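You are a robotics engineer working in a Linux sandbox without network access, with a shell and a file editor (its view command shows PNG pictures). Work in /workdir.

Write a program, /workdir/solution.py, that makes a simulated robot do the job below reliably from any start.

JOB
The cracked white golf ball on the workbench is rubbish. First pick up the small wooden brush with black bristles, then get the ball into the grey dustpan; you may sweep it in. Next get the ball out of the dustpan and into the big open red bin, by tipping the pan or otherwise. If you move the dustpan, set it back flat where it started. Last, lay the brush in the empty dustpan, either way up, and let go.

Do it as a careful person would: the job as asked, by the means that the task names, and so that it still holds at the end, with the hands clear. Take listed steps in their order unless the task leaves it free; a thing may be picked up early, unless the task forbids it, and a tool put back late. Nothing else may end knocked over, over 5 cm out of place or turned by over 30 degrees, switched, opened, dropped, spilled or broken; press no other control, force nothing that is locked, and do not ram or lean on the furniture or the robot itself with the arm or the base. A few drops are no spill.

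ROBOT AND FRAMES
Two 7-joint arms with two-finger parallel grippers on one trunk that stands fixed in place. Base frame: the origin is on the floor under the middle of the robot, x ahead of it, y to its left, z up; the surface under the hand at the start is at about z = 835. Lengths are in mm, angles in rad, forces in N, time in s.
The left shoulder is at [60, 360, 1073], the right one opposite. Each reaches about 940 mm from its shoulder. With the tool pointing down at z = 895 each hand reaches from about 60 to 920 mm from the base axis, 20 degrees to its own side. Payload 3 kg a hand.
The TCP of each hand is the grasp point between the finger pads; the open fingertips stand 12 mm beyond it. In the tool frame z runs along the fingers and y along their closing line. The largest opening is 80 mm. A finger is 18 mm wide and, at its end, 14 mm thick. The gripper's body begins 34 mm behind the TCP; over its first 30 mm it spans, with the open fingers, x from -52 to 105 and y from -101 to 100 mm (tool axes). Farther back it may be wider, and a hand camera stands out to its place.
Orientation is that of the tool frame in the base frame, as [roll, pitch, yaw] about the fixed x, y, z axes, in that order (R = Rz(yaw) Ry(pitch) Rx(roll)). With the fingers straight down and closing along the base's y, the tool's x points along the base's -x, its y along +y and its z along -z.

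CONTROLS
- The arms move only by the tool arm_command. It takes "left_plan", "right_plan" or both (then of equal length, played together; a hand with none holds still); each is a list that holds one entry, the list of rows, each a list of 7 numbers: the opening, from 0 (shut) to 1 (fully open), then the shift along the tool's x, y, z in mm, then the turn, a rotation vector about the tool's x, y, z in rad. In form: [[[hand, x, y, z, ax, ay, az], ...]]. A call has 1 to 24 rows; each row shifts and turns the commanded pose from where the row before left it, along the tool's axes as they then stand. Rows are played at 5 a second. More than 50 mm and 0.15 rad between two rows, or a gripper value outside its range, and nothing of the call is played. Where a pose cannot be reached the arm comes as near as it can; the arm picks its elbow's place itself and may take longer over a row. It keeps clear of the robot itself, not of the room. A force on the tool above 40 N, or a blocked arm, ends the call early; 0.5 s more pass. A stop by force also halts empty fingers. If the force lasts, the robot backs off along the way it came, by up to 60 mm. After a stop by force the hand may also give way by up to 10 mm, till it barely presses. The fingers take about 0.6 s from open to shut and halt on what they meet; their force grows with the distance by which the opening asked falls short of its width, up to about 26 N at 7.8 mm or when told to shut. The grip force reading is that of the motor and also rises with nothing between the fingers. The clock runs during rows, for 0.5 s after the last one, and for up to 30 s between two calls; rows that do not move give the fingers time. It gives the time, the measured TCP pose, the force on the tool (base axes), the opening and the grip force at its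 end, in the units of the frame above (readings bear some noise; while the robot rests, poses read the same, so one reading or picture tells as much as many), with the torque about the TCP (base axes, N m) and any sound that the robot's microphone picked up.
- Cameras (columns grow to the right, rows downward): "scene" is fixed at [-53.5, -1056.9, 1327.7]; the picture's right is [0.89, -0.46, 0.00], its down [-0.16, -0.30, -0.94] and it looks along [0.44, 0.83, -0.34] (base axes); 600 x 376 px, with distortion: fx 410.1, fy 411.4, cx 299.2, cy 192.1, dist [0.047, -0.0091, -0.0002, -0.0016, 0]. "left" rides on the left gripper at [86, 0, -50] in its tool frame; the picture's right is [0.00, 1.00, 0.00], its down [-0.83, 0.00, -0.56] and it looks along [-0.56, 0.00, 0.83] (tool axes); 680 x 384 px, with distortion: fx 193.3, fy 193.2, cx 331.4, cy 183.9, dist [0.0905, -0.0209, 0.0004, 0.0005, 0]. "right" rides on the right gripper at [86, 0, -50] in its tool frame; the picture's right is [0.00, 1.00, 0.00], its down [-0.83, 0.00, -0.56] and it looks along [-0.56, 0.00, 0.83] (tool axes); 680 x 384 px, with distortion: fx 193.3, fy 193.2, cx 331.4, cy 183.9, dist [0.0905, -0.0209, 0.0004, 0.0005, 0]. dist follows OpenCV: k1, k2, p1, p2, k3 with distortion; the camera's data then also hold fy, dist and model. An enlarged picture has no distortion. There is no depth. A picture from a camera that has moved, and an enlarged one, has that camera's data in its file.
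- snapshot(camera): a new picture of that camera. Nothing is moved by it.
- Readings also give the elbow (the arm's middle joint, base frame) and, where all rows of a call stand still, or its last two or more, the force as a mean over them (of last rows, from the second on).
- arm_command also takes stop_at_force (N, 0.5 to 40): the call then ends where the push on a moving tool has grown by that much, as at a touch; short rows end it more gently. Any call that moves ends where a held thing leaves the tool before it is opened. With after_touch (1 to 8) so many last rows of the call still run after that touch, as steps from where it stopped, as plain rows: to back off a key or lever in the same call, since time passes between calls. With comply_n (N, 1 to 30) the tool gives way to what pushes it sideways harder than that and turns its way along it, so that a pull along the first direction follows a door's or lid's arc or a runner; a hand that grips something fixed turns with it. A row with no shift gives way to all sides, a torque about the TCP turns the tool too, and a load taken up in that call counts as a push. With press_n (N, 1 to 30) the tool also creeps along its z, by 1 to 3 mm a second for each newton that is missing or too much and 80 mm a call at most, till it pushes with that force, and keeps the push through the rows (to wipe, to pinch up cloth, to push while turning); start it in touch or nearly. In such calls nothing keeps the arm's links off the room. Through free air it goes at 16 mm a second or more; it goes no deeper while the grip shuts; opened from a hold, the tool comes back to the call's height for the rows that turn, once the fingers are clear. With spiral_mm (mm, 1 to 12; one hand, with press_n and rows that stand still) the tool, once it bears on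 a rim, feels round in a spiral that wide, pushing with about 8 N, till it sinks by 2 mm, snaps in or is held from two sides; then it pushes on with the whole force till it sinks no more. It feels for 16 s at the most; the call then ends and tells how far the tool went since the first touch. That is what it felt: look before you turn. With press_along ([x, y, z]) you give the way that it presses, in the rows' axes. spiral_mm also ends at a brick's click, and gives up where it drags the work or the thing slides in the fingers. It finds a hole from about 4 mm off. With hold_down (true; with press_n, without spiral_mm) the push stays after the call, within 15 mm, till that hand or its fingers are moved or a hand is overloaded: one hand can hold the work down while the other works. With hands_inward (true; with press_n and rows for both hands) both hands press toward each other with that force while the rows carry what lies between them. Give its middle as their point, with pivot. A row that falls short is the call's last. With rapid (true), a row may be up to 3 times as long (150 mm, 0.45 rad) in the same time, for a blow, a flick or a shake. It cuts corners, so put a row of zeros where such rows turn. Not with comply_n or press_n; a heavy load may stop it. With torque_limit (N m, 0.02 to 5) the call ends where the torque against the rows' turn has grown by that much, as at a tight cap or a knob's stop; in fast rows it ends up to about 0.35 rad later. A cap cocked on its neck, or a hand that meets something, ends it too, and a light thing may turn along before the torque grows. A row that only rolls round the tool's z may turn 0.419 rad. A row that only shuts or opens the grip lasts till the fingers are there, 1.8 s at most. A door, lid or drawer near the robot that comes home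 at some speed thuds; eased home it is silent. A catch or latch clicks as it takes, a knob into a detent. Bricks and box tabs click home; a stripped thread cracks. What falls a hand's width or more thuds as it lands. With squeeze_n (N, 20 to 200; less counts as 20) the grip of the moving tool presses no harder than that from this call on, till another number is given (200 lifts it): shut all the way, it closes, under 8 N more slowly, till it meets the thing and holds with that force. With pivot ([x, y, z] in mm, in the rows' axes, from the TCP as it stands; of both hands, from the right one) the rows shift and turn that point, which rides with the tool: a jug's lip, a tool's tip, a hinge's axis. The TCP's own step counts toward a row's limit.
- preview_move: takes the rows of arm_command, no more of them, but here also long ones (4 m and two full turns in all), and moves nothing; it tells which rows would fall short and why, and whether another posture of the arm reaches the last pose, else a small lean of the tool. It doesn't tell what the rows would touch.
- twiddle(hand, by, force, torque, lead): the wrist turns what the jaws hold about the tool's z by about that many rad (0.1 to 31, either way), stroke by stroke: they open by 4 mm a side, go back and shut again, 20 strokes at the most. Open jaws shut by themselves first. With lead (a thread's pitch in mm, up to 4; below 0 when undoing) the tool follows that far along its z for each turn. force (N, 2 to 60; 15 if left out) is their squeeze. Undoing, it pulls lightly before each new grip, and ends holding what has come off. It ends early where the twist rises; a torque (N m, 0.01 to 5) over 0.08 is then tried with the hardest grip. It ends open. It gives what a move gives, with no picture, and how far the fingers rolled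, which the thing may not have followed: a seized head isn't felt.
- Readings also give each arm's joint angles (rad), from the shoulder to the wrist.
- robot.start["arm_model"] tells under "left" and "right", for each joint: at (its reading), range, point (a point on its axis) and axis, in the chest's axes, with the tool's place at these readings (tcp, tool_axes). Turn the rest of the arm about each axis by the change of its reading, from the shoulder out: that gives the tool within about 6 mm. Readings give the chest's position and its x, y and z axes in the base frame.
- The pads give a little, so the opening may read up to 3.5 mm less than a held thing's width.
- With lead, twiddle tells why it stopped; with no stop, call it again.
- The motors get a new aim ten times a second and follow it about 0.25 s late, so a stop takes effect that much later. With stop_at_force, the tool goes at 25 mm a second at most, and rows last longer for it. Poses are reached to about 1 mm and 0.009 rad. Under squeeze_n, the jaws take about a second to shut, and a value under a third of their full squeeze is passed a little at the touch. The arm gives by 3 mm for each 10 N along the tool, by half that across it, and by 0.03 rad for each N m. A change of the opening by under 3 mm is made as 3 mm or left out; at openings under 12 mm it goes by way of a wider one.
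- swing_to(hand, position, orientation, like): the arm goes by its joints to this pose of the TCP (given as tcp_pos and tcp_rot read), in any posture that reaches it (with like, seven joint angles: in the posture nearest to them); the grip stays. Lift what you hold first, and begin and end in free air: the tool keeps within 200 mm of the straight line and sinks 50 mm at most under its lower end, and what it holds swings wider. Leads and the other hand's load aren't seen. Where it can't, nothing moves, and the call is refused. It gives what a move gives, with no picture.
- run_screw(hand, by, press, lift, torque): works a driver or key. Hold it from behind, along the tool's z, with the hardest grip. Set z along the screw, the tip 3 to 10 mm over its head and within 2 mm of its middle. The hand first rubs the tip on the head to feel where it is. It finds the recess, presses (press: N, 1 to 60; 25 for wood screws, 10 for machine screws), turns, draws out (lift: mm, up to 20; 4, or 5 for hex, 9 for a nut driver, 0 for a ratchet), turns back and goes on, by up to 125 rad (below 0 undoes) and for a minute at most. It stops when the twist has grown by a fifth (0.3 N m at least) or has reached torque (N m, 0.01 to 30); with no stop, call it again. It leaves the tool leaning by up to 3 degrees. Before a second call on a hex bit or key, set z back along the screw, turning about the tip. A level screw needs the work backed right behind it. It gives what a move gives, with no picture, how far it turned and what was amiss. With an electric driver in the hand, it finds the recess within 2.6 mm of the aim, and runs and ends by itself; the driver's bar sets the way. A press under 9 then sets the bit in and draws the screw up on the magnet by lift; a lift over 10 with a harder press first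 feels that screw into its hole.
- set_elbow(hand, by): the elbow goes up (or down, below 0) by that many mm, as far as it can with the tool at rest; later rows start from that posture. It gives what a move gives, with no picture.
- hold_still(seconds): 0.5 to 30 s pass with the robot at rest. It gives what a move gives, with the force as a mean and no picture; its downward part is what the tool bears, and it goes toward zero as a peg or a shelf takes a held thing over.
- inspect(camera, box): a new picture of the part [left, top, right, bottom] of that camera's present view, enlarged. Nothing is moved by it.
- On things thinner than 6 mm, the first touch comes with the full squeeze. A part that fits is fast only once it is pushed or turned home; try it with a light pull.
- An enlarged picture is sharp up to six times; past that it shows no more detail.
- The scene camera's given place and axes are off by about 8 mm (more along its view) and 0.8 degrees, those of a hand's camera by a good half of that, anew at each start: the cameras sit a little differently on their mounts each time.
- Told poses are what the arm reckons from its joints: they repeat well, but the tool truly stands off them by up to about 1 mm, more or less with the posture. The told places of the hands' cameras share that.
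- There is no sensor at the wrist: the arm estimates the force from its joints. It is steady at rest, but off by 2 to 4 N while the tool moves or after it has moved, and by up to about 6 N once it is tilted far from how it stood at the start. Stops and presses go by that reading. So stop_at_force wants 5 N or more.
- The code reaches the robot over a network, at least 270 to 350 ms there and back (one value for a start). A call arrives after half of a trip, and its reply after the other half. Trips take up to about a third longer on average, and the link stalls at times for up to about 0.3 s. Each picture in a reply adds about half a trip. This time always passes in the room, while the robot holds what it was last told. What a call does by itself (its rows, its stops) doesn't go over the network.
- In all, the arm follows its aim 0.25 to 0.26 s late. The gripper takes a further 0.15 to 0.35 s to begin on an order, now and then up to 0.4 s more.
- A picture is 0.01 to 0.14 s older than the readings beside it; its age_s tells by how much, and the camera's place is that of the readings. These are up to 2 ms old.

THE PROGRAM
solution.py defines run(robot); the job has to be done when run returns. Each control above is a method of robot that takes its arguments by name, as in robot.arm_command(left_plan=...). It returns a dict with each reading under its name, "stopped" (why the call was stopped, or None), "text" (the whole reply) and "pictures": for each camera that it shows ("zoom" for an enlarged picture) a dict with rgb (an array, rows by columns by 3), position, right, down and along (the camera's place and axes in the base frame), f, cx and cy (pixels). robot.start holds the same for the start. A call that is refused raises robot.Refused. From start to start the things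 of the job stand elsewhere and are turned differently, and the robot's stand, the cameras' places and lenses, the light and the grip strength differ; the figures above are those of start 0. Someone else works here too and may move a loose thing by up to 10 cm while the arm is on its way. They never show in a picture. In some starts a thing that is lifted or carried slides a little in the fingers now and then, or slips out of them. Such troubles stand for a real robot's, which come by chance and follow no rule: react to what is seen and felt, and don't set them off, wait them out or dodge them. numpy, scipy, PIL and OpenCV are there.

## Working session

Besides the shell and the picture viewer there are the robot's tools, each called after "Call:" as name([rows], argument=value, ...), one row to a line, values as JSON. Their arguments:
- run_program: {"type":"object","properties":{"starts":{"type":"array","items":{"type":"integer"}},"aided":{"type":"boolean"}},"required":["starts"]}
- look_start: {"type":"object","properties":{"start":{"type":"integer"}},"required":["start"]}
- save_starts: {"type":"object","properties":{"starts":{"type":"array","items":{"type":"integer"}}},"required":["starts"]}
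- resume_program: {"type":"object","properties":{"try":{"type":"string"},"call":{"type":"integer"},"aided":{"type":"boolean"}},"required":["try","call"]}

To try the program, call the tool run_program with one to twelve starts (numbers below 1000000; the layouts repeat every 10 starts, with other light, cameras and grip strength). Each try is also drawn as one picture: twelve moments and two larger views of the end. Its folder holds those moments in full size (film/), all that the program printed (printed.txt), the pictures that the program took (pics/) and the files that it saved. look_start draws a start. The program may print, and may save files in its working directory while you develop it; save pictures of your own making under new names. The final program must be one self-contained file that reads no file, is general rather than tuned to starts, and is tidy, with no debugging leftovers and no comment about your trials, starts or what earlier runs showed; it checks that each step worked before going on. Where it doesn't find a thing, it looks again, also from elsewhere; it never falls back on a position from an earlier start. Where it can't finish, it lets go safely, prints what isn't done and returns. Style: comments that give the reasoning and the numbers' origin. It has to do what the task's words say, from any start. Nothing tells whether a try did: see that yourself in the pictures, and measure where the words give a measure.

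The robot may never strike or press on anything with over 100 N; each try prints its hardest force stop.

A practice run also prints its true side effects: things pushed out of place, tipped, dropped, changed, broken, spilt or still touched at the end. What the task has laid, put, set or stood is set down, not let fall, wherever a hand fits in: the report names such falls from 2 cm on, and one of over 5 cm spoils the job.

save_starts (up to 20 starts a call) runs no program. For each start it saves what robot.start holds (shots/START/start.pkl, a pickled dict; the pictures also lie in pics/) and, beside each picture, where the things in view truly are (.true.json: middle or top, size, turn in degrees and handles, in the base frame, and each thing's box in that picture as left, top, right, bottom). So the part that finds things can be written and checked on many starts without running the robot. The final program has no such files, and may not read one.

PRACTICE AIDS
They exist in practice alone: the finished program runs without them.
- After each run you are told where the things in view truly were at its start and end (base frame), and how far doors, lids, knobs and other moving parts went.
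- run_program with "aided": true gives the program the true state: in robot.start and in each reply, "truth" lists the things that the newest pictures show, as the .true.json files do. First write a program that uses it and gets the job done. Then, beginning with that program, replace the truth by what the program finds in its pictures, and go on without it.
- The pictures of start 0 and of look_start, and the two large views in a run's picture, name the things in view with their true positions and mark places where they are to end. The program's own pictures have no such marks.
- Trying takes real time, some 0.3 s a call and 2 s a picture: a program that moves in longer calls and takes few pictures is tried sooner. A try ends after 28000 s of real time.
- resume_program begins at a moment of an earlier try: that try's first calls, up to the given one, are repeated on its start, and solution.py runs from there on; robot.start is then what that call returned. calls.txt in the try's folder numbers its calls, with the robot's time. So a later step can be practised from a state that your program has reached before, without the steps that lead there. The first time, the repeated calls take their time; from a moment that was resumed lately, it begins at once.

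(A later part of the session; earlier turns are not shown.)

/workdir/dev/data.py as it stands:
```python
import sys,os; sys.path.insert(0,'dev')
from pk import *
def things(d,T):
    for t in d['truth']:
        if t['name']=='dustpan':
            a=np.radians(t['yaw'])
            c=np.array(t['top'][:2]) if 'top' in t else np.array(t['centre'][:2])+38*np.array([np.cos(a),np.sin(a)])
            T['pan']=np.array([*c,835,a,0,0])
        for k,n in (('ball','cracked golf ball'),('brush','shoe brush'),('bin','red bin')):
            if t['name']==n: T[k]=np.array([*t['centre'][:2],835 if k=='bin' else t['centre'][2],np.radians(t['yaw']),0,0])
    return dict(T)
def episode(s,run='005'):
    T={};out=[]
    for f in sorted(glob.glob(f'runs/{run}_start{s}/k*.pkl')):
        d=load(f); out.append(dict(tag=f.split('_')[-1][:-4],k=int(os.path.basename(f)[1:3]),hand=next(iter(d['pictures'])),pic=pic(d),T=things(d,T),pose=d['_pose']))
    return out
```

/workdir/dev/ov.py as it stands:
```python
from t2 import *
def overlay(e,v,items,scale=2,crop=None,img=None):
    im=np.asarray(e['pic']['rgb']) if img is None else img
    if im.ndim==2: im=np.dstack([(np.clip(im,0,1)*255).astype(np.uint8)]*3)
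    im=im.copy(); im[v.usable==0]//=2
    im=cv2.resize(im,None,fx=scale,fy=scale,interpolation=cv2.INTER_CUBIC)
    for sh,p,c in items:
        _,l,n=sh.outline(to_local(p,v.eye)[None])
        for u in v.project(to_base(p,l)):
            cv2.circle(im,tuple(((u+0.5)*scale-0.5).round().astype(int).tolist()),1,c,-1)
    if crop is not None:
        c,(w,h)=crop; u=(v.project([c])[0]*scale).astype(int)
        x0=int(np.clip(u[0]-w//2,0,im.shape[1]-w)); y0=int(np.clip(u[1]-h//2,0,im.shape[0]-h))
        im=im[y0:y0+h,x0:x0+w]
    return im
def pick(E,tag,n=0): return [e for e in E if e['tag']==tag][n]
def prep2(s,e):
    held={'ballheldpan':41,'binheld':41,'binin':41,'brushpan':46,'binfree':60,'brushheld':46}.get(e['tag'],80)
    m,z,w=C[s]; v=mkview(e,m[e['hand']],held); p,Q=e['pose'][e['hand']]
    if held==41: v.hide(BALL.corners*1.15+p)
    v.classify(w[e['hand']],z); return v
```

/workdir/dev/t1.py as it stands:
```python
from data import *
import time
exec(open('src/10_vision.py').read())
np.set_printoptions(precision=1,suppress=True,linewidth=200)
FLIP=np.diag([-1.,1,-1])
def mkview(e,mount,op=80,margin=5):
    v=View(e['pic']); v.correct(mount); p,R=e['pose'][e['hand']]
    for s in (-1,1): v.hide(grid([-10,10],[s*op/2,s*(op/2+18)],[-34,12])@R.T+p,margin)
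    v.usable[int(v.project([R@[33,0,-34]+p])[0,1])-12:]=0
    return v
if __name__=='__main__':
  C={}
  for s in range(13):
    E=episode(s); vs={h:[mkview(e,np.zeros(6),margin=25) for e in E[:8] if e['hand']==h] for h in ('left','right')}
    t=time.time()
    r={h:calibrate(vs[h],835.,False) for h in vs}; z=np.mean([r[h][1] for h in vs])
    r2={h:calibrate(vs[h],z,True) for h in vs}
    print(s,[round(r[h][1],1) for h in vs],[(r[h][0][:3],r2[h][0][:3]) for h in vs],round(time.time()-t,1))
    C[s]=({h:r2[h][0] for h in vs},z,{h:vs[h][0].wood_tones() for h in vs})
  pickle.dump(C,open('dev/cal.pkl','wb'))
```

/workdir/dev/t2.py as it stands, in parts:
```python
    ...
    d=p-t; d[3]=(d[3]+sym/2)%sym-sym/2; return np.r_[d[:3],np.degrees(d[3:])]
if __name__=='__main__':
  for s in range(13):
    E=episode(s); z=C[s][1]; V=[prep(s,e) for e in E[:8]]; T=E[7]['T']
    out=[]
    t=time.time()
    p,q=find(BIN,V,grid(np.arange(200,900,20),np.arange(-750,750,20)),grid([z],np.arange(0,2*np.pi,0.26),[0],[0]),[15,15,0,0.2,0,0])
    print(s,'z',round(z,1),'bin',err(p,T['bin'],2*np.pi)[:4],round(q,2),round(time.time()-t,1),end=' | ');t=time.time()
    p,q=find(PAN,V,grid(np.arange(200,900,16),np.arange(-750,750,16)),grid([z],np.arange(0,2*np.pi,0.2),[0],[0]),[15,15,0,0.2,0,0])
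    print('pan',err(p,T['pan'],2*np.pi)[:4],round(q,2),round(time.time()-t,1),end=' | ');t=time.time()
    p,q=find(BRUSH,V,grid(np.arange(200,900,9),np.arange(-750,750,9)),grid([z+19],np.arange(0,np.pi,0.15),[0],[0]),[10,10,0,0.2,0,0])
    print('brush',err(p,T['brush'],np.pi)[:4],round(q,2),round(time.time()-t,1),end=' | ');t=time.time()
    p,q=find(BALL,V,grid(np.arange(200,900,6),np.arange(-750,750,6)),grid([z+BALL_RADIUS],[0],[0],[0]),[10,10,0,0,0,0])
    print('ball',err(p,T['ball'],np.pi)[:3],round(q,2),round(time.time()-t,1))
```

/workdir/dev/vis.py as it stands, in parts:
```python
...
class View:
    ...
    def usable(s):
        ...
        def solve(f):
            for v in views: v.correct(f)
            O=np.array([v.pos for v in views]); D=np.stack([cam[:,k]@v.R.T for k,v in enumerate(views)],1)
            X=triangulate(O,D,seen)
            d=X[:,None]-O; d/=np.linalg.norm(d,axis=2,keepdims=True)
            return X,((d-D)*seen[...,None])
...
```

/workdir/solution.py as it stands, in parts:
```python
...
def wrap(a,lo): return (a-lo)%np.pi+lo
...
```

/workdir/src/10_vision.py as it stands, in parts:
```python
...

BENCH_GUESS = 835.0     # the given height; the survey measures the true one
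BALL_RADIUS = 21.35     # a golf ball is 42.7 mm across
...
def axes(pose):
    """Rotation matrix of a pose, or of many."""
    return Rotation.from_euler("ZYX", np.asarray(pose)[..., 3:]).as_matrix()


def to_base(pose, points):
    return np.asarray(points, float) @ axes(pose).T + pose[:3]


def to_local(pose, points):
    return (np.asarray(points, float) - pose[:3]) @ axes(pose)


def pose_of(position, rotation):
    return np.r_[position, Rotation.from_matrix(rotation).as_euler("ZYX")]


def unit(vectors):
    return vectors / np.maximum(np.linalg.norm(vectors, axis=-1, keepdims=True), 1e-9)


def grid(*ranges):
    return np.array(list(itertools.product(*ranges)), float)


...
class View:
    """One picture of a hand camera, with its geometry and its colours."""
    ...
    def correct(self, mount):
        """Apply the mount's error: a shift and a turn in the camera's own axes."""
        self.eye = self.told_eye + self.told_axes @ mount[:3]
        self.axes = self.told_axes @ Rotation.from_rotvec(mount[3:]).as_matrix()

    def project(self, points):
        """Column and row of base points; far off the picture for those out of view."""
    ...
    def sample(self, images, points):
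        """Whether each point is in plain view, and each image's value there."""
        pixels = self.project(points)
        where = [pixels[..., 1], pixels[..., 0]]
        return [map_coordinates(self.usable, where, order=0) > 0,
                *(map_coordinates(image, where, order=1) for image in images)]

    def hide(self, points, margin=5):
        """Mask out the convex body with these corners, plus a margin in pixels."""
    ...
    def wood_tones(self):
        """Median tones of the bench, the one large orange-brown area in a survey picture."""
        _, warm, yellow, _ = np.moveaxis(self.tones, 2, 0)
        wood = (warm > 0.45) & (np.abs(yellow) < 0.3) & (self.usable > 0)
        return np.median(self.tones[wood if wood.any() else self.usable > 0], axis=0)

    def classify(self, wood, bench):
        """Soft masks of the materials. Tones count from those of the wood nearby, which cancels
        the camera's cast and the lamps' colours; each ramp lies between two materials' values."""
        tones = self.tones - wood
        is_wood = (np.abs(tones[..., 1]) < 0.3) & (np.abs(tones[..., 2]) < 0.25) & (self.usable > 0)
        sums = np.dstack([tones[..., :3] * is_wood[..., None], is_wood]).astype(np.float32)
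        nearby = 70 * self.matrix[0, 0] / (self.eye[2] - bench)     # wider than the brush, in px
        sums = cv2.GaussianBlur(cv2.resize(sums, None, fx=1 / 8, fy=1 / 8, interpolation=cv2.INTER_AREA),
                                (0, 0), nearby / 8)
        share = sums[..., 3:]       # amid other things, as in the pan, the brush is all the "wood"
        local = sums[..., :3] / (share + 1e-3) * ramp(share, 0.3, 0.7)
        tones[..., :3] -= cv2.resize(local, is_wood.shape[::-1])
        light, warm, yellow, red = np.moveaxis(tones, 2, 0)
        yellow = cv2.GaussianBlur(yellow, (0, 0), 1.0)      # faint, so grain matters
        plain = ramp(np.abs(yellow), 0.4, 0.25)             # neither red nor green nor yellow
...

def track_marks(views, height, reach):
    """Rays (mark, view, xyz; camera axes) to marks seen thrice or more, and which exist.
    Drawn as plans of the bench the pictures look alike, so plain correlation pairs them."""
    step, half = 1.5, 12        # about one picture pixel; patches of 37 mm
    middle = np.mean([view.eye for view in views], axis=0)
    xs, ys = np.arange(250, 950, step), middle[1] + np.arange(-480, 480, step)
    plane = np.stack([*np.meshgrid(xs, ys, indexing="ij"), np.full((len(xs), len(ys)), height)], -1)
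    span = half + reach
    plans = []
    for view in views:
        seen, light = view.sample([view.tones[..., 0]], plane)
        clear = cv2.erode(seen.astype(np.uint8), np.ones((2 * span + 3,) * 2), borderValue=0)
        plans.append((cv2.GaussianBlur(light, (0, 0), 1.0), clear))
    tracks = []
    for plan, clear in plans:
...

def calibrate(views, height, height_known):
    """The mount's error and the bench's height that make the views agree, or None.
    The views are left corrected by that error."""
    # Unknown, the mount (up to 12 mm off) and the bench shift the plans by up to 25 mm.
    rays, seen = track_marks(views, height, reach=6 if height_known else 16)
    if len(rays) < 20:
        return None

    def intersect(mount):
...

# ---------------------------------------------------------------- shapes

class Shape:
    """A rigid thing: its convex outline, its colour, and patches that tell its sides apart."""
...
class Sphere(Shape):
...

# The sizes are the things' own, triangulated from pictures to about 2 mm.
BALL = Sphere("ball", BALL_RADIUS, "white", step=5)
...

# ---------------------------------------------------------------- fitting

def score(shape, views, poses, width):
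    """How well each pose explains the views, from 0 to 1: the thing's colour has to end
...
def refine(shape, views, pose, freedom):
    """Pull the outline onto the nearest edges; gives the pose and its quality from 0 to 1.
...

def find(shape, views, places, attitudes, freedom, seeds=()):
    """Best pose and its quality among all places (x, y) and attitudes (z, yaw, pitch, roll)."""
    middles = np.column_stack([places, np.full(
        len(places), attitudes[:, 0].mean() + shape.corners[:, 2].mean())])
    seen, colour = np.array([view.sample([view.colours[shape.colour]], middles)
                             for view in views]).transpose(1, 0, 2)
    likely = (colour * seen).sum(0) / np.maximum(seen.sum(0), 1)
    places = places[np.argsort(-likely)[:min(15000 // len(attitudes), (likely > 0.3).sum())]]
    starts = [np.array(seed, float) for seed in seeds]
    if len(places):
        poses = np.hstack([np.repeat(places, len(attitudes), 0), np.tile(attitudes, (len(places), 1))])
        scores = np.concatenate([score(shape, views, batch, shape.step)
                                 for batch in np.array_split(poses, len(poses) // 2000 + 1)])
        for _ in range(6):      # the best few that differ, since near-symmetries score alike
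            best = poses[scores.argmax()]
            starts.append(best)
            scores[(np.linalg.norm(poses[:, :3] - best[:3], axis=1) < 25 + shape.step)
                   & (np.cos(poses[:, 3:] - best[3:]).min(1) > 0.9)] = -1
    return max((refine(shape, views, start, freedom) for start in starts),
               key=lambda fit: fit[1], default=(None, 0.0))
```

View /workdir/v/a.png

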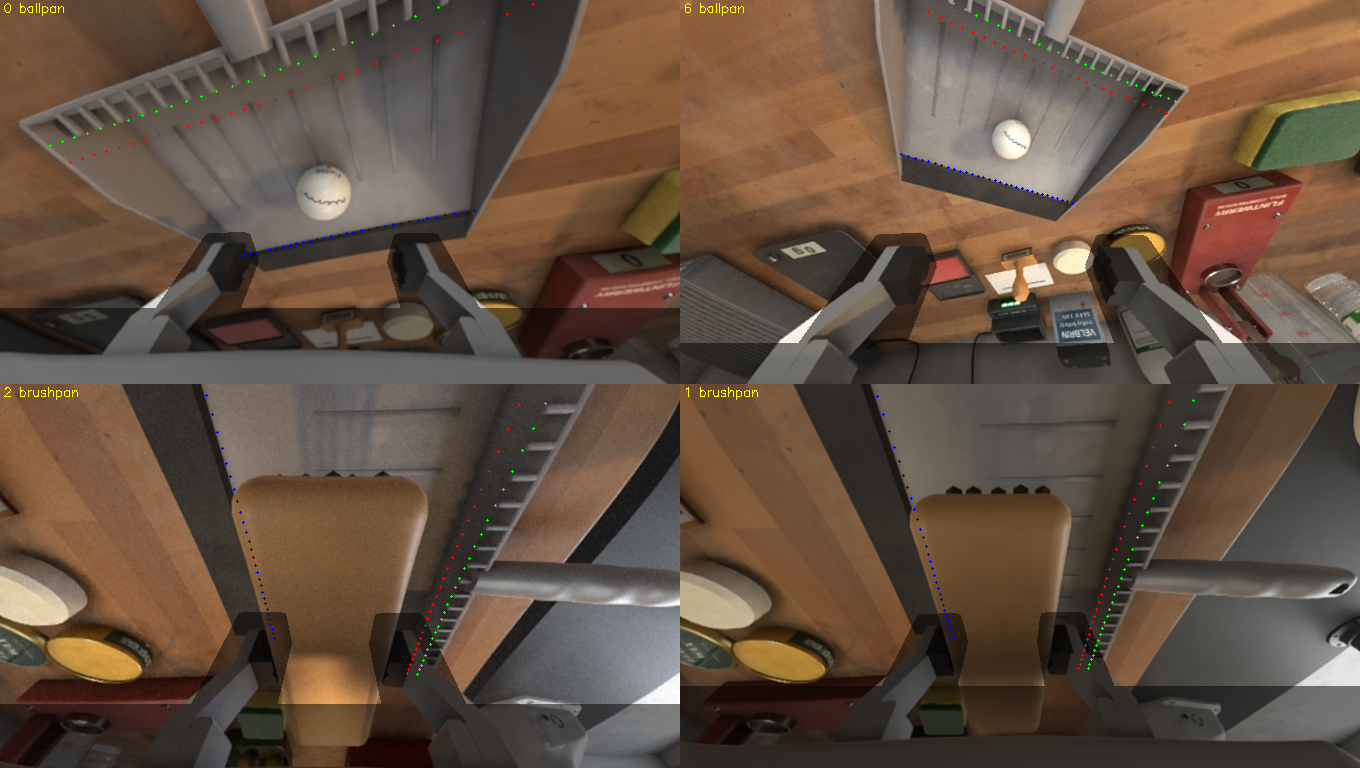

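```bash
cd /workdir; python - <<'EOF'
s=open('src/10_vision.py').read()
a=s.index('def track_marks('); b=s.index('# ---------------------------------------------------------------- shapes')
t=s[a:b]
t=t.replace("def track_marks(views, height, reach):","def track_marks(views, reach):").replace("np.full((len(xs), len(ys)), height)","np.full((len(xs), len(ys)), BENCH)")
t=t[:t.index('def calibrate(')]+'''def calibrate(views):
    """The mount's error that makes one camera's views agree and puts the marks on the bench,
    or None if there are too few marks. The views are left corrected by that error."""
    spread = np.array([5, 5, 5, 0.008, 0.008, 0.008])       # the mounts' stated scatter

    def misfit(mount, rays, seen, height_noise):
        for view in views:
            view.correct(mount)
        eyes = np.array([view.eye for view in views])
        dirs = np.stack([rays[:, k] @ view.axes.T for k, view in enumerate(views)], 1)
        across = (np.eye(3) - dirs[..., :, None] * dirs[..., None, :]) * seen[..., None, None]
        marks = np.linalg.solve(across.sum(1), np.einsum("nvij,vj->ni", across, eyes)[..., None])
        ray_errors = (unit(marks[:, None, :, 0] - eyes) - dirs)[seen]
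        # Rays are good to 0.3 px, or 0.0015 rad. Marks on things fall out as outliers.
        return np.r_[ray_errors.ravel() / 0.0015, mount / spread, (marks[:, 2, 0] - BENCH) / height_noise]

    mount = np.zeros(6)
    # At first the mount's error shifts the plans by up to 25 mm, afterwards by a few.
    for reach, height_noise in ((16, 6.0), (6, 1.0)):
        rays, seen = track_marks(views, reach)
        if len(rays) < 20:
            return None
        fit = least_squares(misfit, mount, loss="cauchy", x_scale=spread, args=(rays, seen, height_noise))
        mount = fit.x
        for view in views:
            view.correct(mount)
    return mount


'''
s=s[:a]+t+s[b:]
s=s.replace("BENCH_GUESS = 835.0     # the given height; the survey measures the true one","BENCH = 835.0           # the given height of the bench")
s=s.replace("def classify(self, wood, bench):","def classify(self, wood):").replace("(self.eye[2] - bench)","(self.eye[2] - BENCH)")
open('src/10_vision.py','w').write(s)
for f in ('dev/t2.py','dev/t5.py','dev/ov.py'):
    t=open(f).read().replace("v.classify(w[e['hand']],z)","v.classify(w[e['hand']])"); open(f,'w').write(t)
t=open('dev/t1.py').read()
t=t[:t.index("if __name__")]+'''if __name__=='__main__':
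  C={}
  for s in range(13):
    E=episode(s); vs={h:[mkview(e,np.zeros(6),margin=25) for e in E[:8] if e['hand']==h] for h in ('left','right')}
    r={h:calibrate(vs[h]) for h in vs}; o=[]
    for h in vs:
        rays,seen=track_marks(vs[h],6); V=vs[h]
        eyes=np.array([v.eye for v in V]); dirs=np.stack([rays[:,k]@v.axes.T for k,v in enumerate(V)],1)
        ac=(np.eye(3)-dirs[...,:,None]*dirs[...,None,:])*seen[...,None,None]
        z=np.linalg.solve(ac.sum(1),np.einsum("nvij,vj->ni",ac,eyes)[...,None])[:,2,0]
        o.append((len(rays),int((abs(z-835)<2.5).sum())))
    print(s,[r[h][:3] for h in vs],o)
    C[s]=(r,835.,{h:vs[h][0].wood_tones() for h in vs})
  pickle.dump(C,open('dev/cal.pkl','wb'))
'''
open('dev/t1.py','w').write(t)
EOF
python dev/t1.py; OMP_NUM_THREADS=1 python dev/t5.py | egrep 'ball1|ball2|binheld|brush1|brush2' | grep -v bin@binb
```

```text
0 [array([ 6. , -0.6, -7.9]), array([-0.8, -0.1, -5.2])] [(152, 42), (247, 126)]
1 [array([ 3.2, -0.2, -0.7]), array([ 6.,  3., -6.])] [(157, 45), (264, 124)]
2 [array([-0.8, -0.8, -2.2]), array([1.9, 3. , 3.3])] [(186, 59), (175, 59)]
3 [array([ 0.4, -0.4, -0.7]), array([ 1.6, -4.3, -5.5])] [(118, 41), (241, 97)]
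4 [array([ 1.6,  4. , -2.4]), array([ 0.2, -2.8, -5.6])] [(192, 63), (210, 81)]
5 [array([3.8, 3.2, 3. ]), array([ 3. ,  6.2, -7.9])] [(79, 14), (247, 94)]
6 [array([-0.2,  2. ,  5.9]), array([-0.4,  0.7,  2.7])] [(156, 38), (215, 99)]
7 [array([-1.8, -2.1, 12.3]), array([-1.2, -0.3, -0.8])] [(203, 69), (149, 46)]
8 [array([ 3.6,  0.2, -1.6]), array([ 3.2,  6.1, -4.7])] [(101, 27), (188, 61)]
9 [array([ 1. ,  5.6, -3.3]), array([0.8, 1.7, 1.2])] [(123, 19), (179, 72)]
10 [array([-1.2, -0. , -3.7]), array([ 4.4, -4.5, -3.8])] [(166, 59), (214, 85)]
11 [array([-2.7,  0.2,  0.3]), array([ 3.2, -4.2,  5.7])] [(184, 57), (254, 109)]
12 [array([ 3.4, -2. , -0.4]), array([-0.1,  0.1,  1.7])] [(189, 52), (203, 79)]
ball@ball1         med [-0.5 -0.2 17. ] d 1.1 1.3 0.9 0.4 0.5 1.3 0.8 1.2 0.9 1.3 1.5 0.7 1.1 | yaw max 79.0 | q 86 89 85 86 91 92 86 87 81 91 85 92 81
ball@ball2         med [-0.3 -0.  17. ] d 0.8 1.9 0.9 0.5 0.1 2.3 0.5 1.6 0.6 1.2 1.2 0.7 1.0 | yaw max 79.0 | q 87 89 76 92 85 87 82 79 75 83 85 88 74
ball@binball1      med [-0.   0.2  0. ] d 1.1 1.7 1.4 0.7 1.1 1.8 1.4 1.4 0.0 0.3 1.6 0.2 1.3 | yaw max 81.0 | q 63 71 56 75 41 57 80 81 0 46 79 47 46
ball@binball2      med [-0.4  0.1 13. ] d 1.0 0.8 1.7 0.3 1.6 0.2 2.0 1.7 3.2 1.5 3.0 0.6 1.8 | yaw max 81.0 | q 40 53 34 86 50 72 39 57 96 43 65 34 34
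bin@binheld1       med [-0.1 -0.1 -0.2] d 1.2 1.1 0.1 1.0 0.2 2.6 1.7 1.5 2.4 1.9 0.8 1.1 0.8 | yaw max 0.6 | q 91 84 87 87 93 88 87 82 90 88 88 85 84
bin@binheld2       med [-1.1  0.3  0.3] d 2.8 2.9 3.3 0.1 1.5 2.7 4.1 3.1 2.7 5.2 4.3 1.8 4.6 | yaw max 1.8 | q 71 70 62 63 71 67 61 64 55 77 62 71 60
brush@brush1       med [-0.2  1.3  0.2] d 1.8 2.0 2.5 1.5 1.4 0.6 0.2 0.6 1.3 1.7 0.9 1.1 2.3 | yaw max 0.6 | q 85 85 87 86 79 83 85 88 83 85 91 81 89
brush@brush2       med [0.7 1.1 0.2] d 1.9 2.1 2.0 1.2 1.1 0.8 10.9 0.6 1.4 2.0 1.6 4.7 2.6 | yaw max 0.5 | q 89 82 66 84 81 81 93 88 81 84 91 65 54
```

```bash
cd /workdir; python - <<'EOF'
s=open('src/10_vision.py').read()
a=s.index('# The sizes are the things'); b=s.index('# ---------------------------------------------------------------- fitting')
print(s[a:b])
EOF
cat > /tmp/pv.py <<'EOF'
exec(open('/workdir/dev/base.py').read())
EOF
cat dev/base.py > solution.py; cat >> solution.py <<'EOF'
def run(robot):
    r=robot.preview_move(left_plan=[[[1,0,0,300,0,0,0],[1,0,-400,0,0,0,1.0]]]); print(r)
    r=robot.preview_move(left_plan=[[[1,0,0,300,0,0,0],[1,0,0,0,0,0,-3.0],[1,0,900,0,0,0,0]]]); print(r)
    print([k for k in dir(robot) if not k.startswith('_')], list(robot.start))
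EOF
```

```text
# The sizes are the things' own, triangulated from pictures to about 2 mm.
BALL = Sphere("ball", BALL_RADIUS, "white", step=5)

# Origin in the middle, x along it. An 18 mm back with rounded edges on 20 mm bristles.
BRUSH = Shape(
    "brush",
    np.vstack([grid([-71.5, 71.5], [-19, 19], [18.7]), grid([-74.3, 74.3], [-22.7, 22.7], [13.5, 4]),
               grid([-67, 67], [-20.6, 20.6], [-19])]),
    "brush",
    [("beech", grid(np.linspace(-60, 60, 7), [-11, 11], [19]), [0, 0, 1]),
     ("bristles", grid(np.linspace(-60, 60, 7), [-11, 11], [-19]), [0, 0, -1]),
     *[(colour, grid(np.linspace(-60, 60, 7), [side * 22], [z]), [0, side, 0])
       for side in (-1, 1) for colour, z in (("beech", 10), ("bristles", -11))]],
    step=9)

# Origin on the bench under the middle of the floor, x towards the dark lip.
PAN = Shape(
    "dustpan",
    np.vstack([grid([-84, -30], [-123, 123], [47.5]), grid([-84], [-120, 120], [0]),
               grid([131.5], [-122, 122], [0])]),
    "grey",
    [("light grey", grid([0, 30, 60], [-70, 0, 70], [4]), None),
     ("dark grey", grid([97, 110, 122], [-80, -40, 40, 80], [5]), None),
     ("grey", grid(np.linspace(-190, -100, 6), [0], [50]), None)],
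    step=16)

# Origin on the bench under its middle, y from the low front to the back wall.
BIN = Shape(
    "bin",
    np.vstack([grid([-102, 102], [-93.5, 138], [156]), grid([-102.5, 102.5], [-138], [78]),
               grid([-102.5, 102.5], [-143.5], [64]), grid([-92, 92], [145], [149]),
               grid([-83, 83], [-116.5, 134], [0])]),
    "red",
    [("red", grid([-50, 0, 50], [-80, 0, 80], [70]), None)],
    step=16,
    solid=lambda p: not (abs(p[0]) < 100 and p[1] < 0 and p[2] > 150))     # open at the front
```

Call:
run_program(starts=[0], aided=true)

```text
start 0: the program ran to its end; ended at 1 s after 2 calls; force stops 0; side effects: none; picture: runs/006_start0/film.png
truly, at the start (base frame, mm): shoe brush middle [365.0, -611.0, 854.0], turned -61.0 degrees; cracked golf ball middle [558.0, 28.0, 856.0], turned -101.0 degrees; dustpan top [500.0, -180.0, 840.0], turned 0.0 degrees; red bin middle [405.0, 377.0, 913.0], turned 2.0 degrees; tester lever middle [894.0, 80.0, 1089.0], turned to -0.0 degrees (shut 0.0, open 88.0)
truly, at the end (base frame, mm): shoe brush middle [365.0, -611.0, 854.0], turned -61.0 degrees; cracked golf ball middle [558.0, 28.0, 856.0], turned -101.0 degrees; dustpan top [500.0, -180.0, 840.0], turned 0.0 degrees; red bin middle [405.0, 377.0, 913.0], turned 2.0 degrees; tester lever middle [894.0, 80.0, 1089.0], turned to -0.0 degrees (shut 0.0, open 88.0)
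truly, parts that move: tester lever turns from 0 (shut) to 88 (open) degrees: -0 at the start, -0 to -0 on the way, -0 at the end
{'stopped': None, 'text': 'every row is in reach', 'every row is in reach': '', 'truth': [{'name': 'shoe brush', 'centre': [365.0, -611.0, 854.0], 'size': [150.0, 46.0, 38.0], 'yaw': -61.0, 'tilt': 0, 'foot_top_z': [835.0, 873.0]}, {'name': 'cracked golf ball', 'centre': [558.0, 28.0, 856.0], 'size': [43.0, 43.0, 43.0], 'yaw': -101.0, 'tilt': 0, 'foot_top_z': [835.0, 878.0]}, {'name': 'dustpan', 'top': [500.0, -180.0, 840.0], 'size': [143.0, 202.0], 'yaw': 0.0}, {'name': 'red bin', 'centre': [405.0, 377.0, 913.0], 'size': [212.0, 290.0, 157.0], 'yaw': 2.0, 'tilt': 0, 'foot_top_z': [835.0, 992.0], 'handles': [[410.0, 240.0, 905.0]]}, {'name': 'tester lever', 'centre': [894.0, 80.0, 1089.0], 'handles': [[891.0, 80.0, 1146.0]], 'moves': 'turns', 'axis': [0.0, -1.0, 0.0], 'pivot': [905.0, 80.0, 926.0], 'now': -0.0, 'shut_open': [0.0, 88.0]}], 'pictures': {}}
{'stopped': None, 'text': 'left hand would fall short: row 2, 3 (row 2: joint 2, 7 at its end (1 is at the shoulder); short by 1.0 mm and 0.559 rad; no clear posture reaches the last pose from here)', 'left hand would fall short': 'row 2, 3 (row 2: joint 2, 7 at its end (1 is at the shoulder); short by 1.0 mm and 0.559 rad; no clear posture reaches the last pose from here)', 'truth': [{'name': 'shoe brush', 'centre': [365.0, -611.0, 854.0], 'size': [150.0, 46.0, 38.0], 'yaw': -61.0, 'tilt': 0, 'foot_top_z': [835.0, 873.0]}, {'name': 'cracked golf ball', 'centre': [558.0, 28.0, 856.0], 'size': [43.0, 43.0, 43.0], 'yaw': -101.0, 'tilt': 0, 'foot_top_z': [835.0, 878.0]}, {'name': 'dustpan', 'top': [500.0, -180.0, 840.0], 'size': [143.0, 202.0], 'yaw': 0.0}, {'name': 'red bin', 'centre': [405.0,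 377.0, 913.0], 'size': [212.0, 290.0, 157.0], 'yaw': 2.0, 'tilt': 0, 'foot_top_z': [835.0, 992.0], 'handles': [[410.0, 240.0, 905.0]]}, {'name': 'tester lever', 'centre': [894.0, 80.0, 1089.0], 'handles': [[891.0, 80.0, 1146.0]], 'moves': 'turns', 'axis': [0.0, -1.0, 0.0], 'pivot': [905.0, 80.0, 926.0], 'now': -0.0, 'shut_open': [0.0, 88.0]}], 'pictures': {}}
['Refused', 'start'] ['stopped', 'text', 'time_s', 'left_tcp_pos', 'left_tcp_rot', 'left_ft_force', 'left_torque', 'left_opening', 'left_gripper_force', 'left_joint angles', 'left_elbow', 'right_tcp_pos', 'right_tcp_rot', 'right_ft_force', 'right_torque', 'right_opening', 'right_gripper_force', 'right_joint angles', 'right_elbow', 'chest position', 'chest axes', 'truth', 'pictures', 'arm_model']
```

```bash
cd /workdir; grep -n "class Vessel" src/10_vision.py; ls src; python - <<'EOF'
s=open('src/10_vision.py').read()
if 'class Vessel' not in s:
    a=s.index('# The sizes are the things'); b=s.index('# ---------------------------------------------------------------- fitting')
    s=s[:a]+'''def wire(*corners):
    """Points 6 mm apart along the lines through these corners, and mirrored nowhere."""
    corners = np.array(corners, float)
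    return np.vstack([np.linspace(a, b, int(np.linalg.norm(b - a) / 6) + 2)
                      for a, b in zip(corners, corners[1:])])


# The sizes are the things' own, triangulated from pictures to about 2 mm.
BALL = Sphere("ball", BALL_RADIUS, "white", step=5)

# Origin in the middle, x along it. An 18 mm back with rounded edges on 20 mm bristles.
BRUSH = Shape(
    "brush",
    np.vstack([grid([-71.5, 71.5], [-19, 19], [18.7]), grid([-74.3, 74.3], [-22.7, 22.7], [13.5, 4]),
               grid([-67, 67], [-20.6, 20.6], [-19])]),
    "brush",
    [("beech", grid(np.linspace(-60, 60, 7), [-11, 11], [19]), [0, 0, 1]),
     ("bristles", grid(np.linspace(-60, 60, 7), [-11, 11], [-19]), [0, 0, -1]),
     *[(colour, grid(np.linspace(-60, 60, 7), [side * 22], [z]), [0, side, 0])
       for side in (-1, 1) for colour, z in (("beech", 10), ("bristles", -11))]],
    step=9)

# Origin on the bench under the middle of the floor, x towards the dark lip.
PAN = Shape(
    "dustpan",
    np.vstack([grid([-84, -30], [-123, 123], [47.5]), grid([-84], [-120, 120], [0]),
               grid([131.5], [-122, 122], [0])]),
    "grey",
    [("light grey", grid([0, 30, 60], [-70, 0, 70], [4]), None),
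     ("dark grey", grid([97, 110, 122], [-80, -40, 40, 80], [5]), None),
     ("grey", grid(np.linspace(-190, -100, 6), [0], [50]), None)],
    step=16)
PAN_HANDLE = grid([-211, -84], [-13, 13], [32, 64])

# Origin on the bench under its middle, y from the low front to the back wall.
BIN = Shape(
    "bin",
    np.vstack([grid([-102, 102], [-93.5, 138], [156]), grid([-102.5, 102.5], [-138], [78]),
               grid([-102.5, 102.5], [-143.5], [64]), grid([-92, 92], [145], [149]),
               grid([-83, 83], [-116.5, 134], [0])]),
    "red",
    [("red", grid([-50, 0, 50], [-80, 0, 80], [70]), None)],
    step=16,
    solid=lambda p: not (abs(p[0]) < 100 and p[1] < 0 and p[2] > 150))     # open at the front

# What a hand from above could meet on each thing: its upper edges, inside and out.
RIMS = {
    BALL: BALL.corners,
    BRUSH: BRUSH.points,
    PAN: np.vstack([
        wire([131, 121, 4], [-30, 121, 49], [-84, 121, 49], [-84, -121, 49], [-30, -121, 49], [131, -121, 4]),
        wire([-69, -115, 49], [-69, 115, 49]),                                  # the comb's teeth
        wire([85, -121, 10], [85, 121, 10]),                                    # the lip's ridge
        wire([-84, -12, 58], [-211, -12, 64], [-211, 12, 64], [-84, 12, 58])]),  # the handle
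    BIN: np.vstack([
        wire([w, front, 80], [w, -94, 157], [w, back, 157], [-w, back, 157], [-w, -94, 157],
             [-w, front, 80], [w, front, 80]) for w, front, back in ((91, -130, 132), (104, -145, 145))] + [
        wire([w, front, z], [w, 132, z], [-w, 132, z], [-w, front, z], [w, front, z])
        for w, front, z in ((80, -118, 20), (83, -126, 55), (87, -126, 80), (89, -110, 115))]),
}
# Each vessel's floor: its height over the bench, and its lowest and highest x and y.
FLOORS = {PAN: (3.5, [-84, -121], [90, 121]), BIN: (5.5, [-85, -120], [85, 134])}


'''+s[b:]
    s=s.replace(', and mirrored nowhere."""','."""')
    s=s.replace('''def unit(vectors):''','''def wrap(angle, period=2 * np.pi):
    return (angle + period / 2) % period - period / 2


def unit(vectors):''')
    a=s.index('def find(')
    s=s[:a]+'''def find(shape, views, places, attitudes, freedom, seeds=()):
    """Best pose and its quality among all places (x, y, z of the ground) and attitudes
    (height over the ground, yaw, pitch, roll), and from the given poses."""
    middles = places + [0, 0, attitudes[:, 0].mean() + shape.corners[:, 2].mean()]
    seen, colour = np.array([view.sample([view.colours[shape.colour]], middles)
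                             for view in views]).transpose(1, 0, 2)
    likely = (colour * seen).sum(0) / np.maximum(seen.sum(0), 1)
    count = min(max(500, 15000 // len(attitudes)), (likely > 0.3).sum())     # bounds the time taken
    places = np.pad(places[np.argsort(-likely)[:count]], ((0, 0), (0, 3)))
    poses = (places[:, None] + np.pad(attitudes, ((0, 0), (2, 0)))).reshape(-1, 6)
    starts = list(seeds)
    if len(poses):
        scores = np.concatenate([score(shape, views, batch, shape.step)
                                 for batch in np.array_split(poses, len(poses) // 2000 + 1)])
        for _ in range(6):      # the best few that differ, since near-symmetries score alike
            best = poses[scores.argmax()]
            starts.append(best)
            scores[(np.linalg.norm(poses[:, :3] - best[:3], axis=1) < 25 + shape.step)
                   & (np.cos(poses[:, 3:] - best[3:]).min(1) > 0.9)] = -1
    return max((refine(shape, views, start, freedom) for start in starts),
               key=lambda fit: fit[1], default=(None, 0.0))
'''
    open('src/10_vision.py','w').write(s)
EOF
cat > src/20_motion.py <<'EOF'


# ---------------------------------------------------------------- arms

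# A hand's pose is that of its tool turned half round about y: with no turn the fingers point
# down, z points up and the camera is on the -x side, towards the robot.
FLIP = np.diag([-1.0, 1.0, -1.0])
SIDE = {"left": 1, "right": -1}
OPEN = 80.0

# A thing in the fingers: its corners in the hand's frame, and the hand's pitch with it level.
Load = namedtuple("Load", "shape corners pitch")


class Trouble(Exception):
    """A step did not go as planned."""


def easy_yaw(hand, position):
    """The yaw that leaves the wrist in the middle of its range, which is 2.6 rad either way."""
    return np.arctan2(position[1] - 360 * SIDE[hand], position[0] - 60) - 0.8 * SIDE[hand]


def unwind(hand, pose):
    """The same pose, with its yaw counted as the wrist has to turn."""
    middle = easy_yaw(hand, pose)
    return np.r_[pose[:3], middle + wrap(pose[3] - middle), pose[4:]]


def shifted(pose, shift):
    return np.r_[to_base(pose, shift), pose[3:]]


def hand_boxes(opening):
    """Lowest and highest corner of the fingers' sweep and of the body, from the given sizes.
    Both go on upwards, so what clears them also clears a straight way in and out."""
    return [[[-10, -opening / 2 - 18, -12], [10, opening / 2 + 18, 300]],
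            [[-105, -101, 34], [52, 101, 300]]]


def clearance(points, pose, boxes):
    """Least distance of the points from the boxes of a hand at this pose; below 0 if inside."""
    local = to_local(pose, points[np.abs(points[:, :2] - pose[:2]).max(1) < 250])[:, None]
    boxes = np.array(boxes, float)
    gaps = np.maximum(boxes[:, 0] - local, local - boxes[:, 1])
    return (np.linalg.norm(np.maximum(gaps, 0), axis=2) + np.minimum(gaps.max(2), 0)).min(initial=100)


class Arms:
    """Moves the hands through poses and watches what they hold."""

    def __init__(self, robot):
        self.robot, self.reading = robot, robot.start
        self.asked = dict.fromkeys(SIDE, OPEN)
        self.load = dict.fromkeys(SIDE)

    def pose(self, hand):
        turn = Rotation.from_euler("xyz", self.reading[hand + "_tcp_rot"]).as_matrix()
        return unwind(hand, pose_of(self.reading[hand + "_tcp_pos"], turn @ FLIP))

    def opening(self, hand):
        return self.reading[hand + "_opening"]

    def plan(self, hand, poses):
        """The rows that lead from where the hand stands through these poses."""
        rows = []
        for a, b in zip([self.pose(hand), *poses], poses):
            turn = Rotation.from_matrix(axes(a).T @ axes(b)).as_rotvec()
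            rows.append(np.r_[self.asked[hand] / OPEN, FLIP @ to_local(a, b[:3]), FLIP @ turn].tolist())
        return {hand + "_plan": [rows]}

    def can_reach(self, hand, poses):
        way = np.linspace(self.pose(hand), poses[0], 6)[1:]     # short turns keep their sense
        return "every row is in reach" in self.robot.preview_move(**self.plan(hand, [*way, *poses[1:]]))["text"]

    def command(self, hand, poses, **options):
        self.reading = self.robot.arm_command(**self.plan(hand, poses), **options)
        for holder, load in self.load.items():
            if load and self.opening(holder) < 25:      # both things are over 35 mm wide
                self.load[holder] = None
                raise Trouble(f"the {load.shape.name} slipped out of the {holder} hand")

    def move(self, hand, goals, step, feel=None):
        """Go straight from goal to goal, `step` mm a row. With `feel`, stop at a touch of that
        many N; gives whether that happened."""
        poses, last = [], self.pose(hand)
        for goal in goals:
            count = max(np.linalg.norm((goal - last)[:3]) / step, np.abs(goal - last)[3:].sum() / 0.13)
            poses += list(np.linspace(last, goal, int(np.ceil(count)) + 1)[1:])
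            last = goal
        options = {"stop_at_force": feel} if feel else {}
        for first in range(0, len(poses), 24):
            batch = poses[first:first + 24]
            self.command(hand, batch, **options)
            if self.reading["stopped"]:
                if feel:
                    return True
                raise Trouble(self.reading["stopped"])
            miss = self.pose(hand) - batch[-1]      # poses are reached to 1 mm and 0.01 rad
            if np.linalg.norm(miss[:3]) > 5 or np.abs(wrap(miss[3:])).max() > 0.06:
                raise Trouble(f"the {hand} hand fell short of its goal")
        return False

    def grip(self, hand, opening):
        self.asked[hand] = opening
        self.command(hand, [self.pose(hand)])

    def travel(self, hand, goal, obstacles):
        """Go to the goal over all obstacles. An empty hand stays high; a load stays as low as
        it can, where a slip does the least harm."""
        start, load = self.pose(hand), self.load[hand]
        boxes = hand_boxes(OPEN)
        if load:        # a thing may sag in the fingers, by about half their length
            boxes.append([load.corners.min(0) - [0, 0, 12], load.corners.max(0)])
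        count = max(np.linalg.norm((goal - start)[:2]) / 20, np.abs(goal - start)[3:].sum() / 0.12)
        way = np.linspace(start, goal, int(count) + 2)
        way[:, 2] = (min if load else max)(start[2], goal[2])
        for pose in way:
            while clearance(obstacles, pose, boxes) < 18:       # for lag and for errors of sight
                pose[2] += 5
        # One hill with no dips, begun a step early because the arm cuts corners.
        z = maximum_filter1d(way[:, 2], 3)
        way[:, 2] = np.minimum(np.maximum.accumulate(z), np.maximum.accumulate(z[::-1])[::-1])
        if not load:
            way[:, 2] = z.max()
            way = way[[0, -1]]
        self.move(hand, [*way, goal], step=25 if load else 40)
EOF
cat > src/30_job.py <<'EOF'


# ---------------------------------------------------------------- the job

# Survey poses of the left hand, mirrored for the right: (x, y, z, yaw, pitch). They are over
# 300 mm above the bench and differ in place and turn, as the calibration needs.
SURVEY = [(450, 300, 1250, 0, 0.25), (520, 230, 1150, -0.9, 0), (470, 120, 1140, -0.45, 0.45),
          (480, 400, 1200, 0.9, 0.3), (520, 330, 1160, 0, 0.6)]
HOVER = 165     # a look from here takes in 130 mm all round, more than anyone moves a thing
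NEAR = 60       # from here the way is straight, and fingers and load still clear the pan's walls
CELL = 10       # of the bench's map
TRIES = 6

# The least quality of fit that tells a thing from its look-alikes (true fits give 0.6 to 0.9,
# look-alikes up to 0.35). Where a thing is already known to lie, FAMILIAR times that will do.
SURE = {BALL: 0.45, BRUSH: 0.5, PAN: 0.45, BIN: 0.45}
FAMILIAR = 0.67
SLIDE = [12, 12, 0, 0.2, 0, 0]          # the freedom of a fit for a thing that rests flat
TUMBLE = [12, 12, 12, 0.2, 0.3, 0.4]    # and for one that may lean on something

# Attitudes (height, yaw, pitch, roll), in steps that move a thing's ends by about its own step.
HALF_TURN = np.arange(0, np.pi, 0.15)
FLAT = {BALL: grid([BALL_RADIUS], [0], [0], [0]),
        BRUSH: grid([19], HALF_TURN, [0], [0]),
        PAN: grid([0], np.arange(0, 2 * np.pi, 0.2), [0], [0]),
        BIN: grid([0], np.arange(0, 2 * np.pi, 0.2), [0], [0])}
TOPPLED = np.vstack([grid([23], HALF_TURN, [0], [-np.pi / 2, np.pi / 2]), grid([19], HALF_TURN, [0], [np.pi])])
LEANING = np.vstack([grid([42], HALF_TURN, [-0.35, 0.35], [0]), grid([35], HALF_TURN, [0], [-0.7, 0.7])])


class Job:
    def __init__(self, robot):
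        self.robot, self.arms = robot, Arms(robot)
        self.mount, self.wood = {}, {}          # per camera
        self.at = {}                            # the last known pose of each thing
        self.hand = {}                          # which hand takes the ball, which the brush
        self.clutter = np.empty((0, 3))
        self.free_cells = self.free_radius = None

    # ------------------------------------------------------------ seeing

    def picture(self, hand, margin=5):
        """A new view, with the hand's own fingers, body and load masked out."""
        view = View(self.robot.snapshot(camera=hand)["pictures"][hand])
        view.correct(self.mount.get(hand, np.zeros(6)))
        pose, half, load = self.arms.pose(hand), self.arms.opening(hand) / 2, self.arms.load[hand]
        for side in (-1, 1):
            view.hide(to_base(pose, grid([-10, 10], [side * half, side * (half + 18)], [-12, 34])), margin)
        if load:
            view.hide(to_base(pose, load.corners), 2 * margin)
        # The body's near edge runs across the picture; the fingers' links stand out just above it.
        view.usable[int(view.project(to_base(pose, [[-33, 0, 34]]))[0, 1]) - 12:] = 0
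        return view

    def look(self, hand):
        view = self.picture(hand)
        view.classify(self.wood[hand])
        return view

    def inside(self, vessel, points):
        _, low, high = FLOORS[vessel]
        local = to_local(self.at[vessel], points)[..., :2]
        return ((local > low) & (local < high)).all(-1)

    def ground(self, points):
        """The height of what a thing at each of these points would rest on."""
        return BENCH + sum(self.inside(vessel, points) * FLOORS[vessel][0]
                           for vessel in FLOORS if vessel in self.at)

    def places(self, shape, reach=np.inf):
        """Where to seek a thing: within the arms' reach, and this near to its last place."""
        places = grid(np.arange(200, 900, shape.step), np.arange(-850, 850, shape.step), [BENCH])
        if shape in self.at:
            places = places[np.linalg.norm(places[:, :2] - self.at[shape][:2], axis=1) < reach]
        if shape not in FLOORS:
            places[:, 2] = self.ground(places)
        return places

    def spot(self, shape, views, reach, sure):
        """Seek a thing in the views, lying as usual or as last seen; note it if found."""
        seeds = [self.at[shape]] if shape in self.at else []
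        places = self.places(shape, reach)
        pose, quality = find(shape, views, places, FLAT[shape], SLIDE, seeds)
        if shape is BRUSH and len(views) > 1 and quality < 0.65:    # a fall may leave it any way up
            pose, quality = max((pose, quality), find(shape, views, places, TOPPLED, SLIDE),
                                find(shape, views, places, LEANING, TUMBLE), key=lambda fit: fit[1])
        if quality >= sure:
            self.at[shape] = pose
        return quality >= sure

    def tour(self, hand, offset, take):
        """Pictures from the survey poses, shifted by this much."""
        views = []
        for x, y, z, yaw, pitch in SURVEY:
            self.travel(hand, [x - offset, SIDE[hand] * (y + offset), z - offset, SIDE[hand] * yaw, pitch, 0])
            views.append(take(hand))
        return views

    def survey(self):
        """Calibrate both cameras, find the four things and map the rest of the bench."""
        for hand in SIDE:
            self.park(hand)
        views = []
        for offset in (0, 40, -40):
            for hand in SIDE:
                if hand in self.mount:
                    views += self.tour(hand, offset, self.look)
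                    continue
                # Until the mount is known, the fingers may show 25 px from where they should.
                new = self.tour(hand, offset, lambda camera: self.picture(camera, margin=25))
                mount = calibrate(new)
                if mount is not None:
                    self.mount[hand], self.wood[hand] = mount, new[0].wood_tones()
                    for view in new:
                        view.classify(self.wood[hand])
                    views += new
            # Ball and brush are small from here; they get a closer look before they are touched.
            if len(self.mount) == 2 and all(
                    self.spot(shape, views, np.inf, SURE[shape] * (1 if shape in FLOORS else FAMILIAR))
                    for shape in (BIN, PAN, BRUSH, BALL)):
                self.map_bench(views)
                self.hand[BALL], self.hand[BRUSH] = sorted(SIDE, key=lambda h: -SIDE[h] * self.at[BIN][1])
                return
        raise Trouble("could not find all of ball, brush, dustpan and bin")

    def map_bench(self, views):
        """Map the free wood, and the clutter: whatever no view can see wood through."""
        for view in views:
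            for shape, corners in [*((shape, shape.corners) for shape in self.at), (PAN, PAN_HANDLE)]:
                if shape is not BRUSH:      # its place will be free once it is picked up
                    view.hide(to_base(self.at[shape], corners))
        xs, ys, zs = np.arange(150, 1000, CELL), np.arange(-950, 950, CELL), BENCH + np.arange(0, 160, CELL)
        points = np.stack(np.meshgrid(xs, ys, zs, indexing="ij"), -1)
        seen, wood = np.array([view.sample([view.colours["wood"]], points) for view in views]).swapaxes(0, 1)
        free = (seen * wood > 0.5).any(0)
        # The bench is the largest stretch of wood; the floor beyond its edges is not clutter.
        parts, _ = label(binary_opening(free[..., 0], iterations=2))
        bench = parts == np.bincount(parts[parts > 0]).argmax()
        outline = cv2.fillConvexPoly(np.zeros(bench.shape, np.uint8),
                                     cv2.convexHull(np.argwhere(bench)[:, ::-1].astype(np.int32)), 1)
        solid = ~free & (seen.sum(0) >= 2) & (distance_transform_edt(outline) > 2)[..., None]
        self.clutter = points[np.logical_and.accumulate(solid, axis=2)]
        self.free_cells = points[..., 0, :][bench]
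        self.free_radius = CELL * distance_transform_edt(bench)[bench]

    def locate(self, shape):
        """Find a thing that is about to be taken or checked, widening the search as needed."""
        hand = self.hand[shape]
        for attempt in range(3):
            views = []
            # First from straight above; then also at a slant from two sides, for depth.
            for turn, pitch in ((0, 0), (-0.8, 0.3), (0.8, 0.3)):
                x, y = self.at[shape][:2]
                yaw = self.arms.pose(hand)[3] if turn == 0 else easy_yaw(hand, [x, y]) + turn
                self.travel(hand, [x, y, BENCH + 25 + HOVER + 50 * attempt + 100 * pitch, yaw, pitch, 0])
                views.append(self.look(hand))
                if turn >= 0 and self.spot(shape, views, 250, SURE[shape]):
                    return
            self.park(hand)
            views = [view for camera in SIDE if not self.arms.load[camera]
                     for view in self.tour(camera, 20 * attempt, self.look)]
            self.spot(shape, views, np.inf, SURE[shape] * FAMILIAR)
        raise Trouble(f"could not find the {shape.name}")

    # ------------------------------------------------------------ moving

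    def obstacles(self, but=None):
        held = [load.shape for load in self.arms.load.values() if load]
        return np.vstack([self.clutter, *(to_base(pose, RIMS[shape]) for shape, pose in self.at.items()
                                          if shape is not but and shape not in held)])

    def travel(self, hand, goal):
        try:
            load = self.arms.load[hand]
            if not load:
                self.arms.asked[hand] = OPEN
            self.arms.travel(hand, unwind(hand, np.array(goal, float)), self.obstacles())
        finally:
            self.follow_loads()

    def follow_loads(self):
        pass

    def park(self, hand):
        x, y, z, yaw, pitch = SURVEY[0]
        self.travel(hand, [x, SIDE[hand] * y, z, yaw, pitch, 0])
EOF
```

```text
10_vision.py
```

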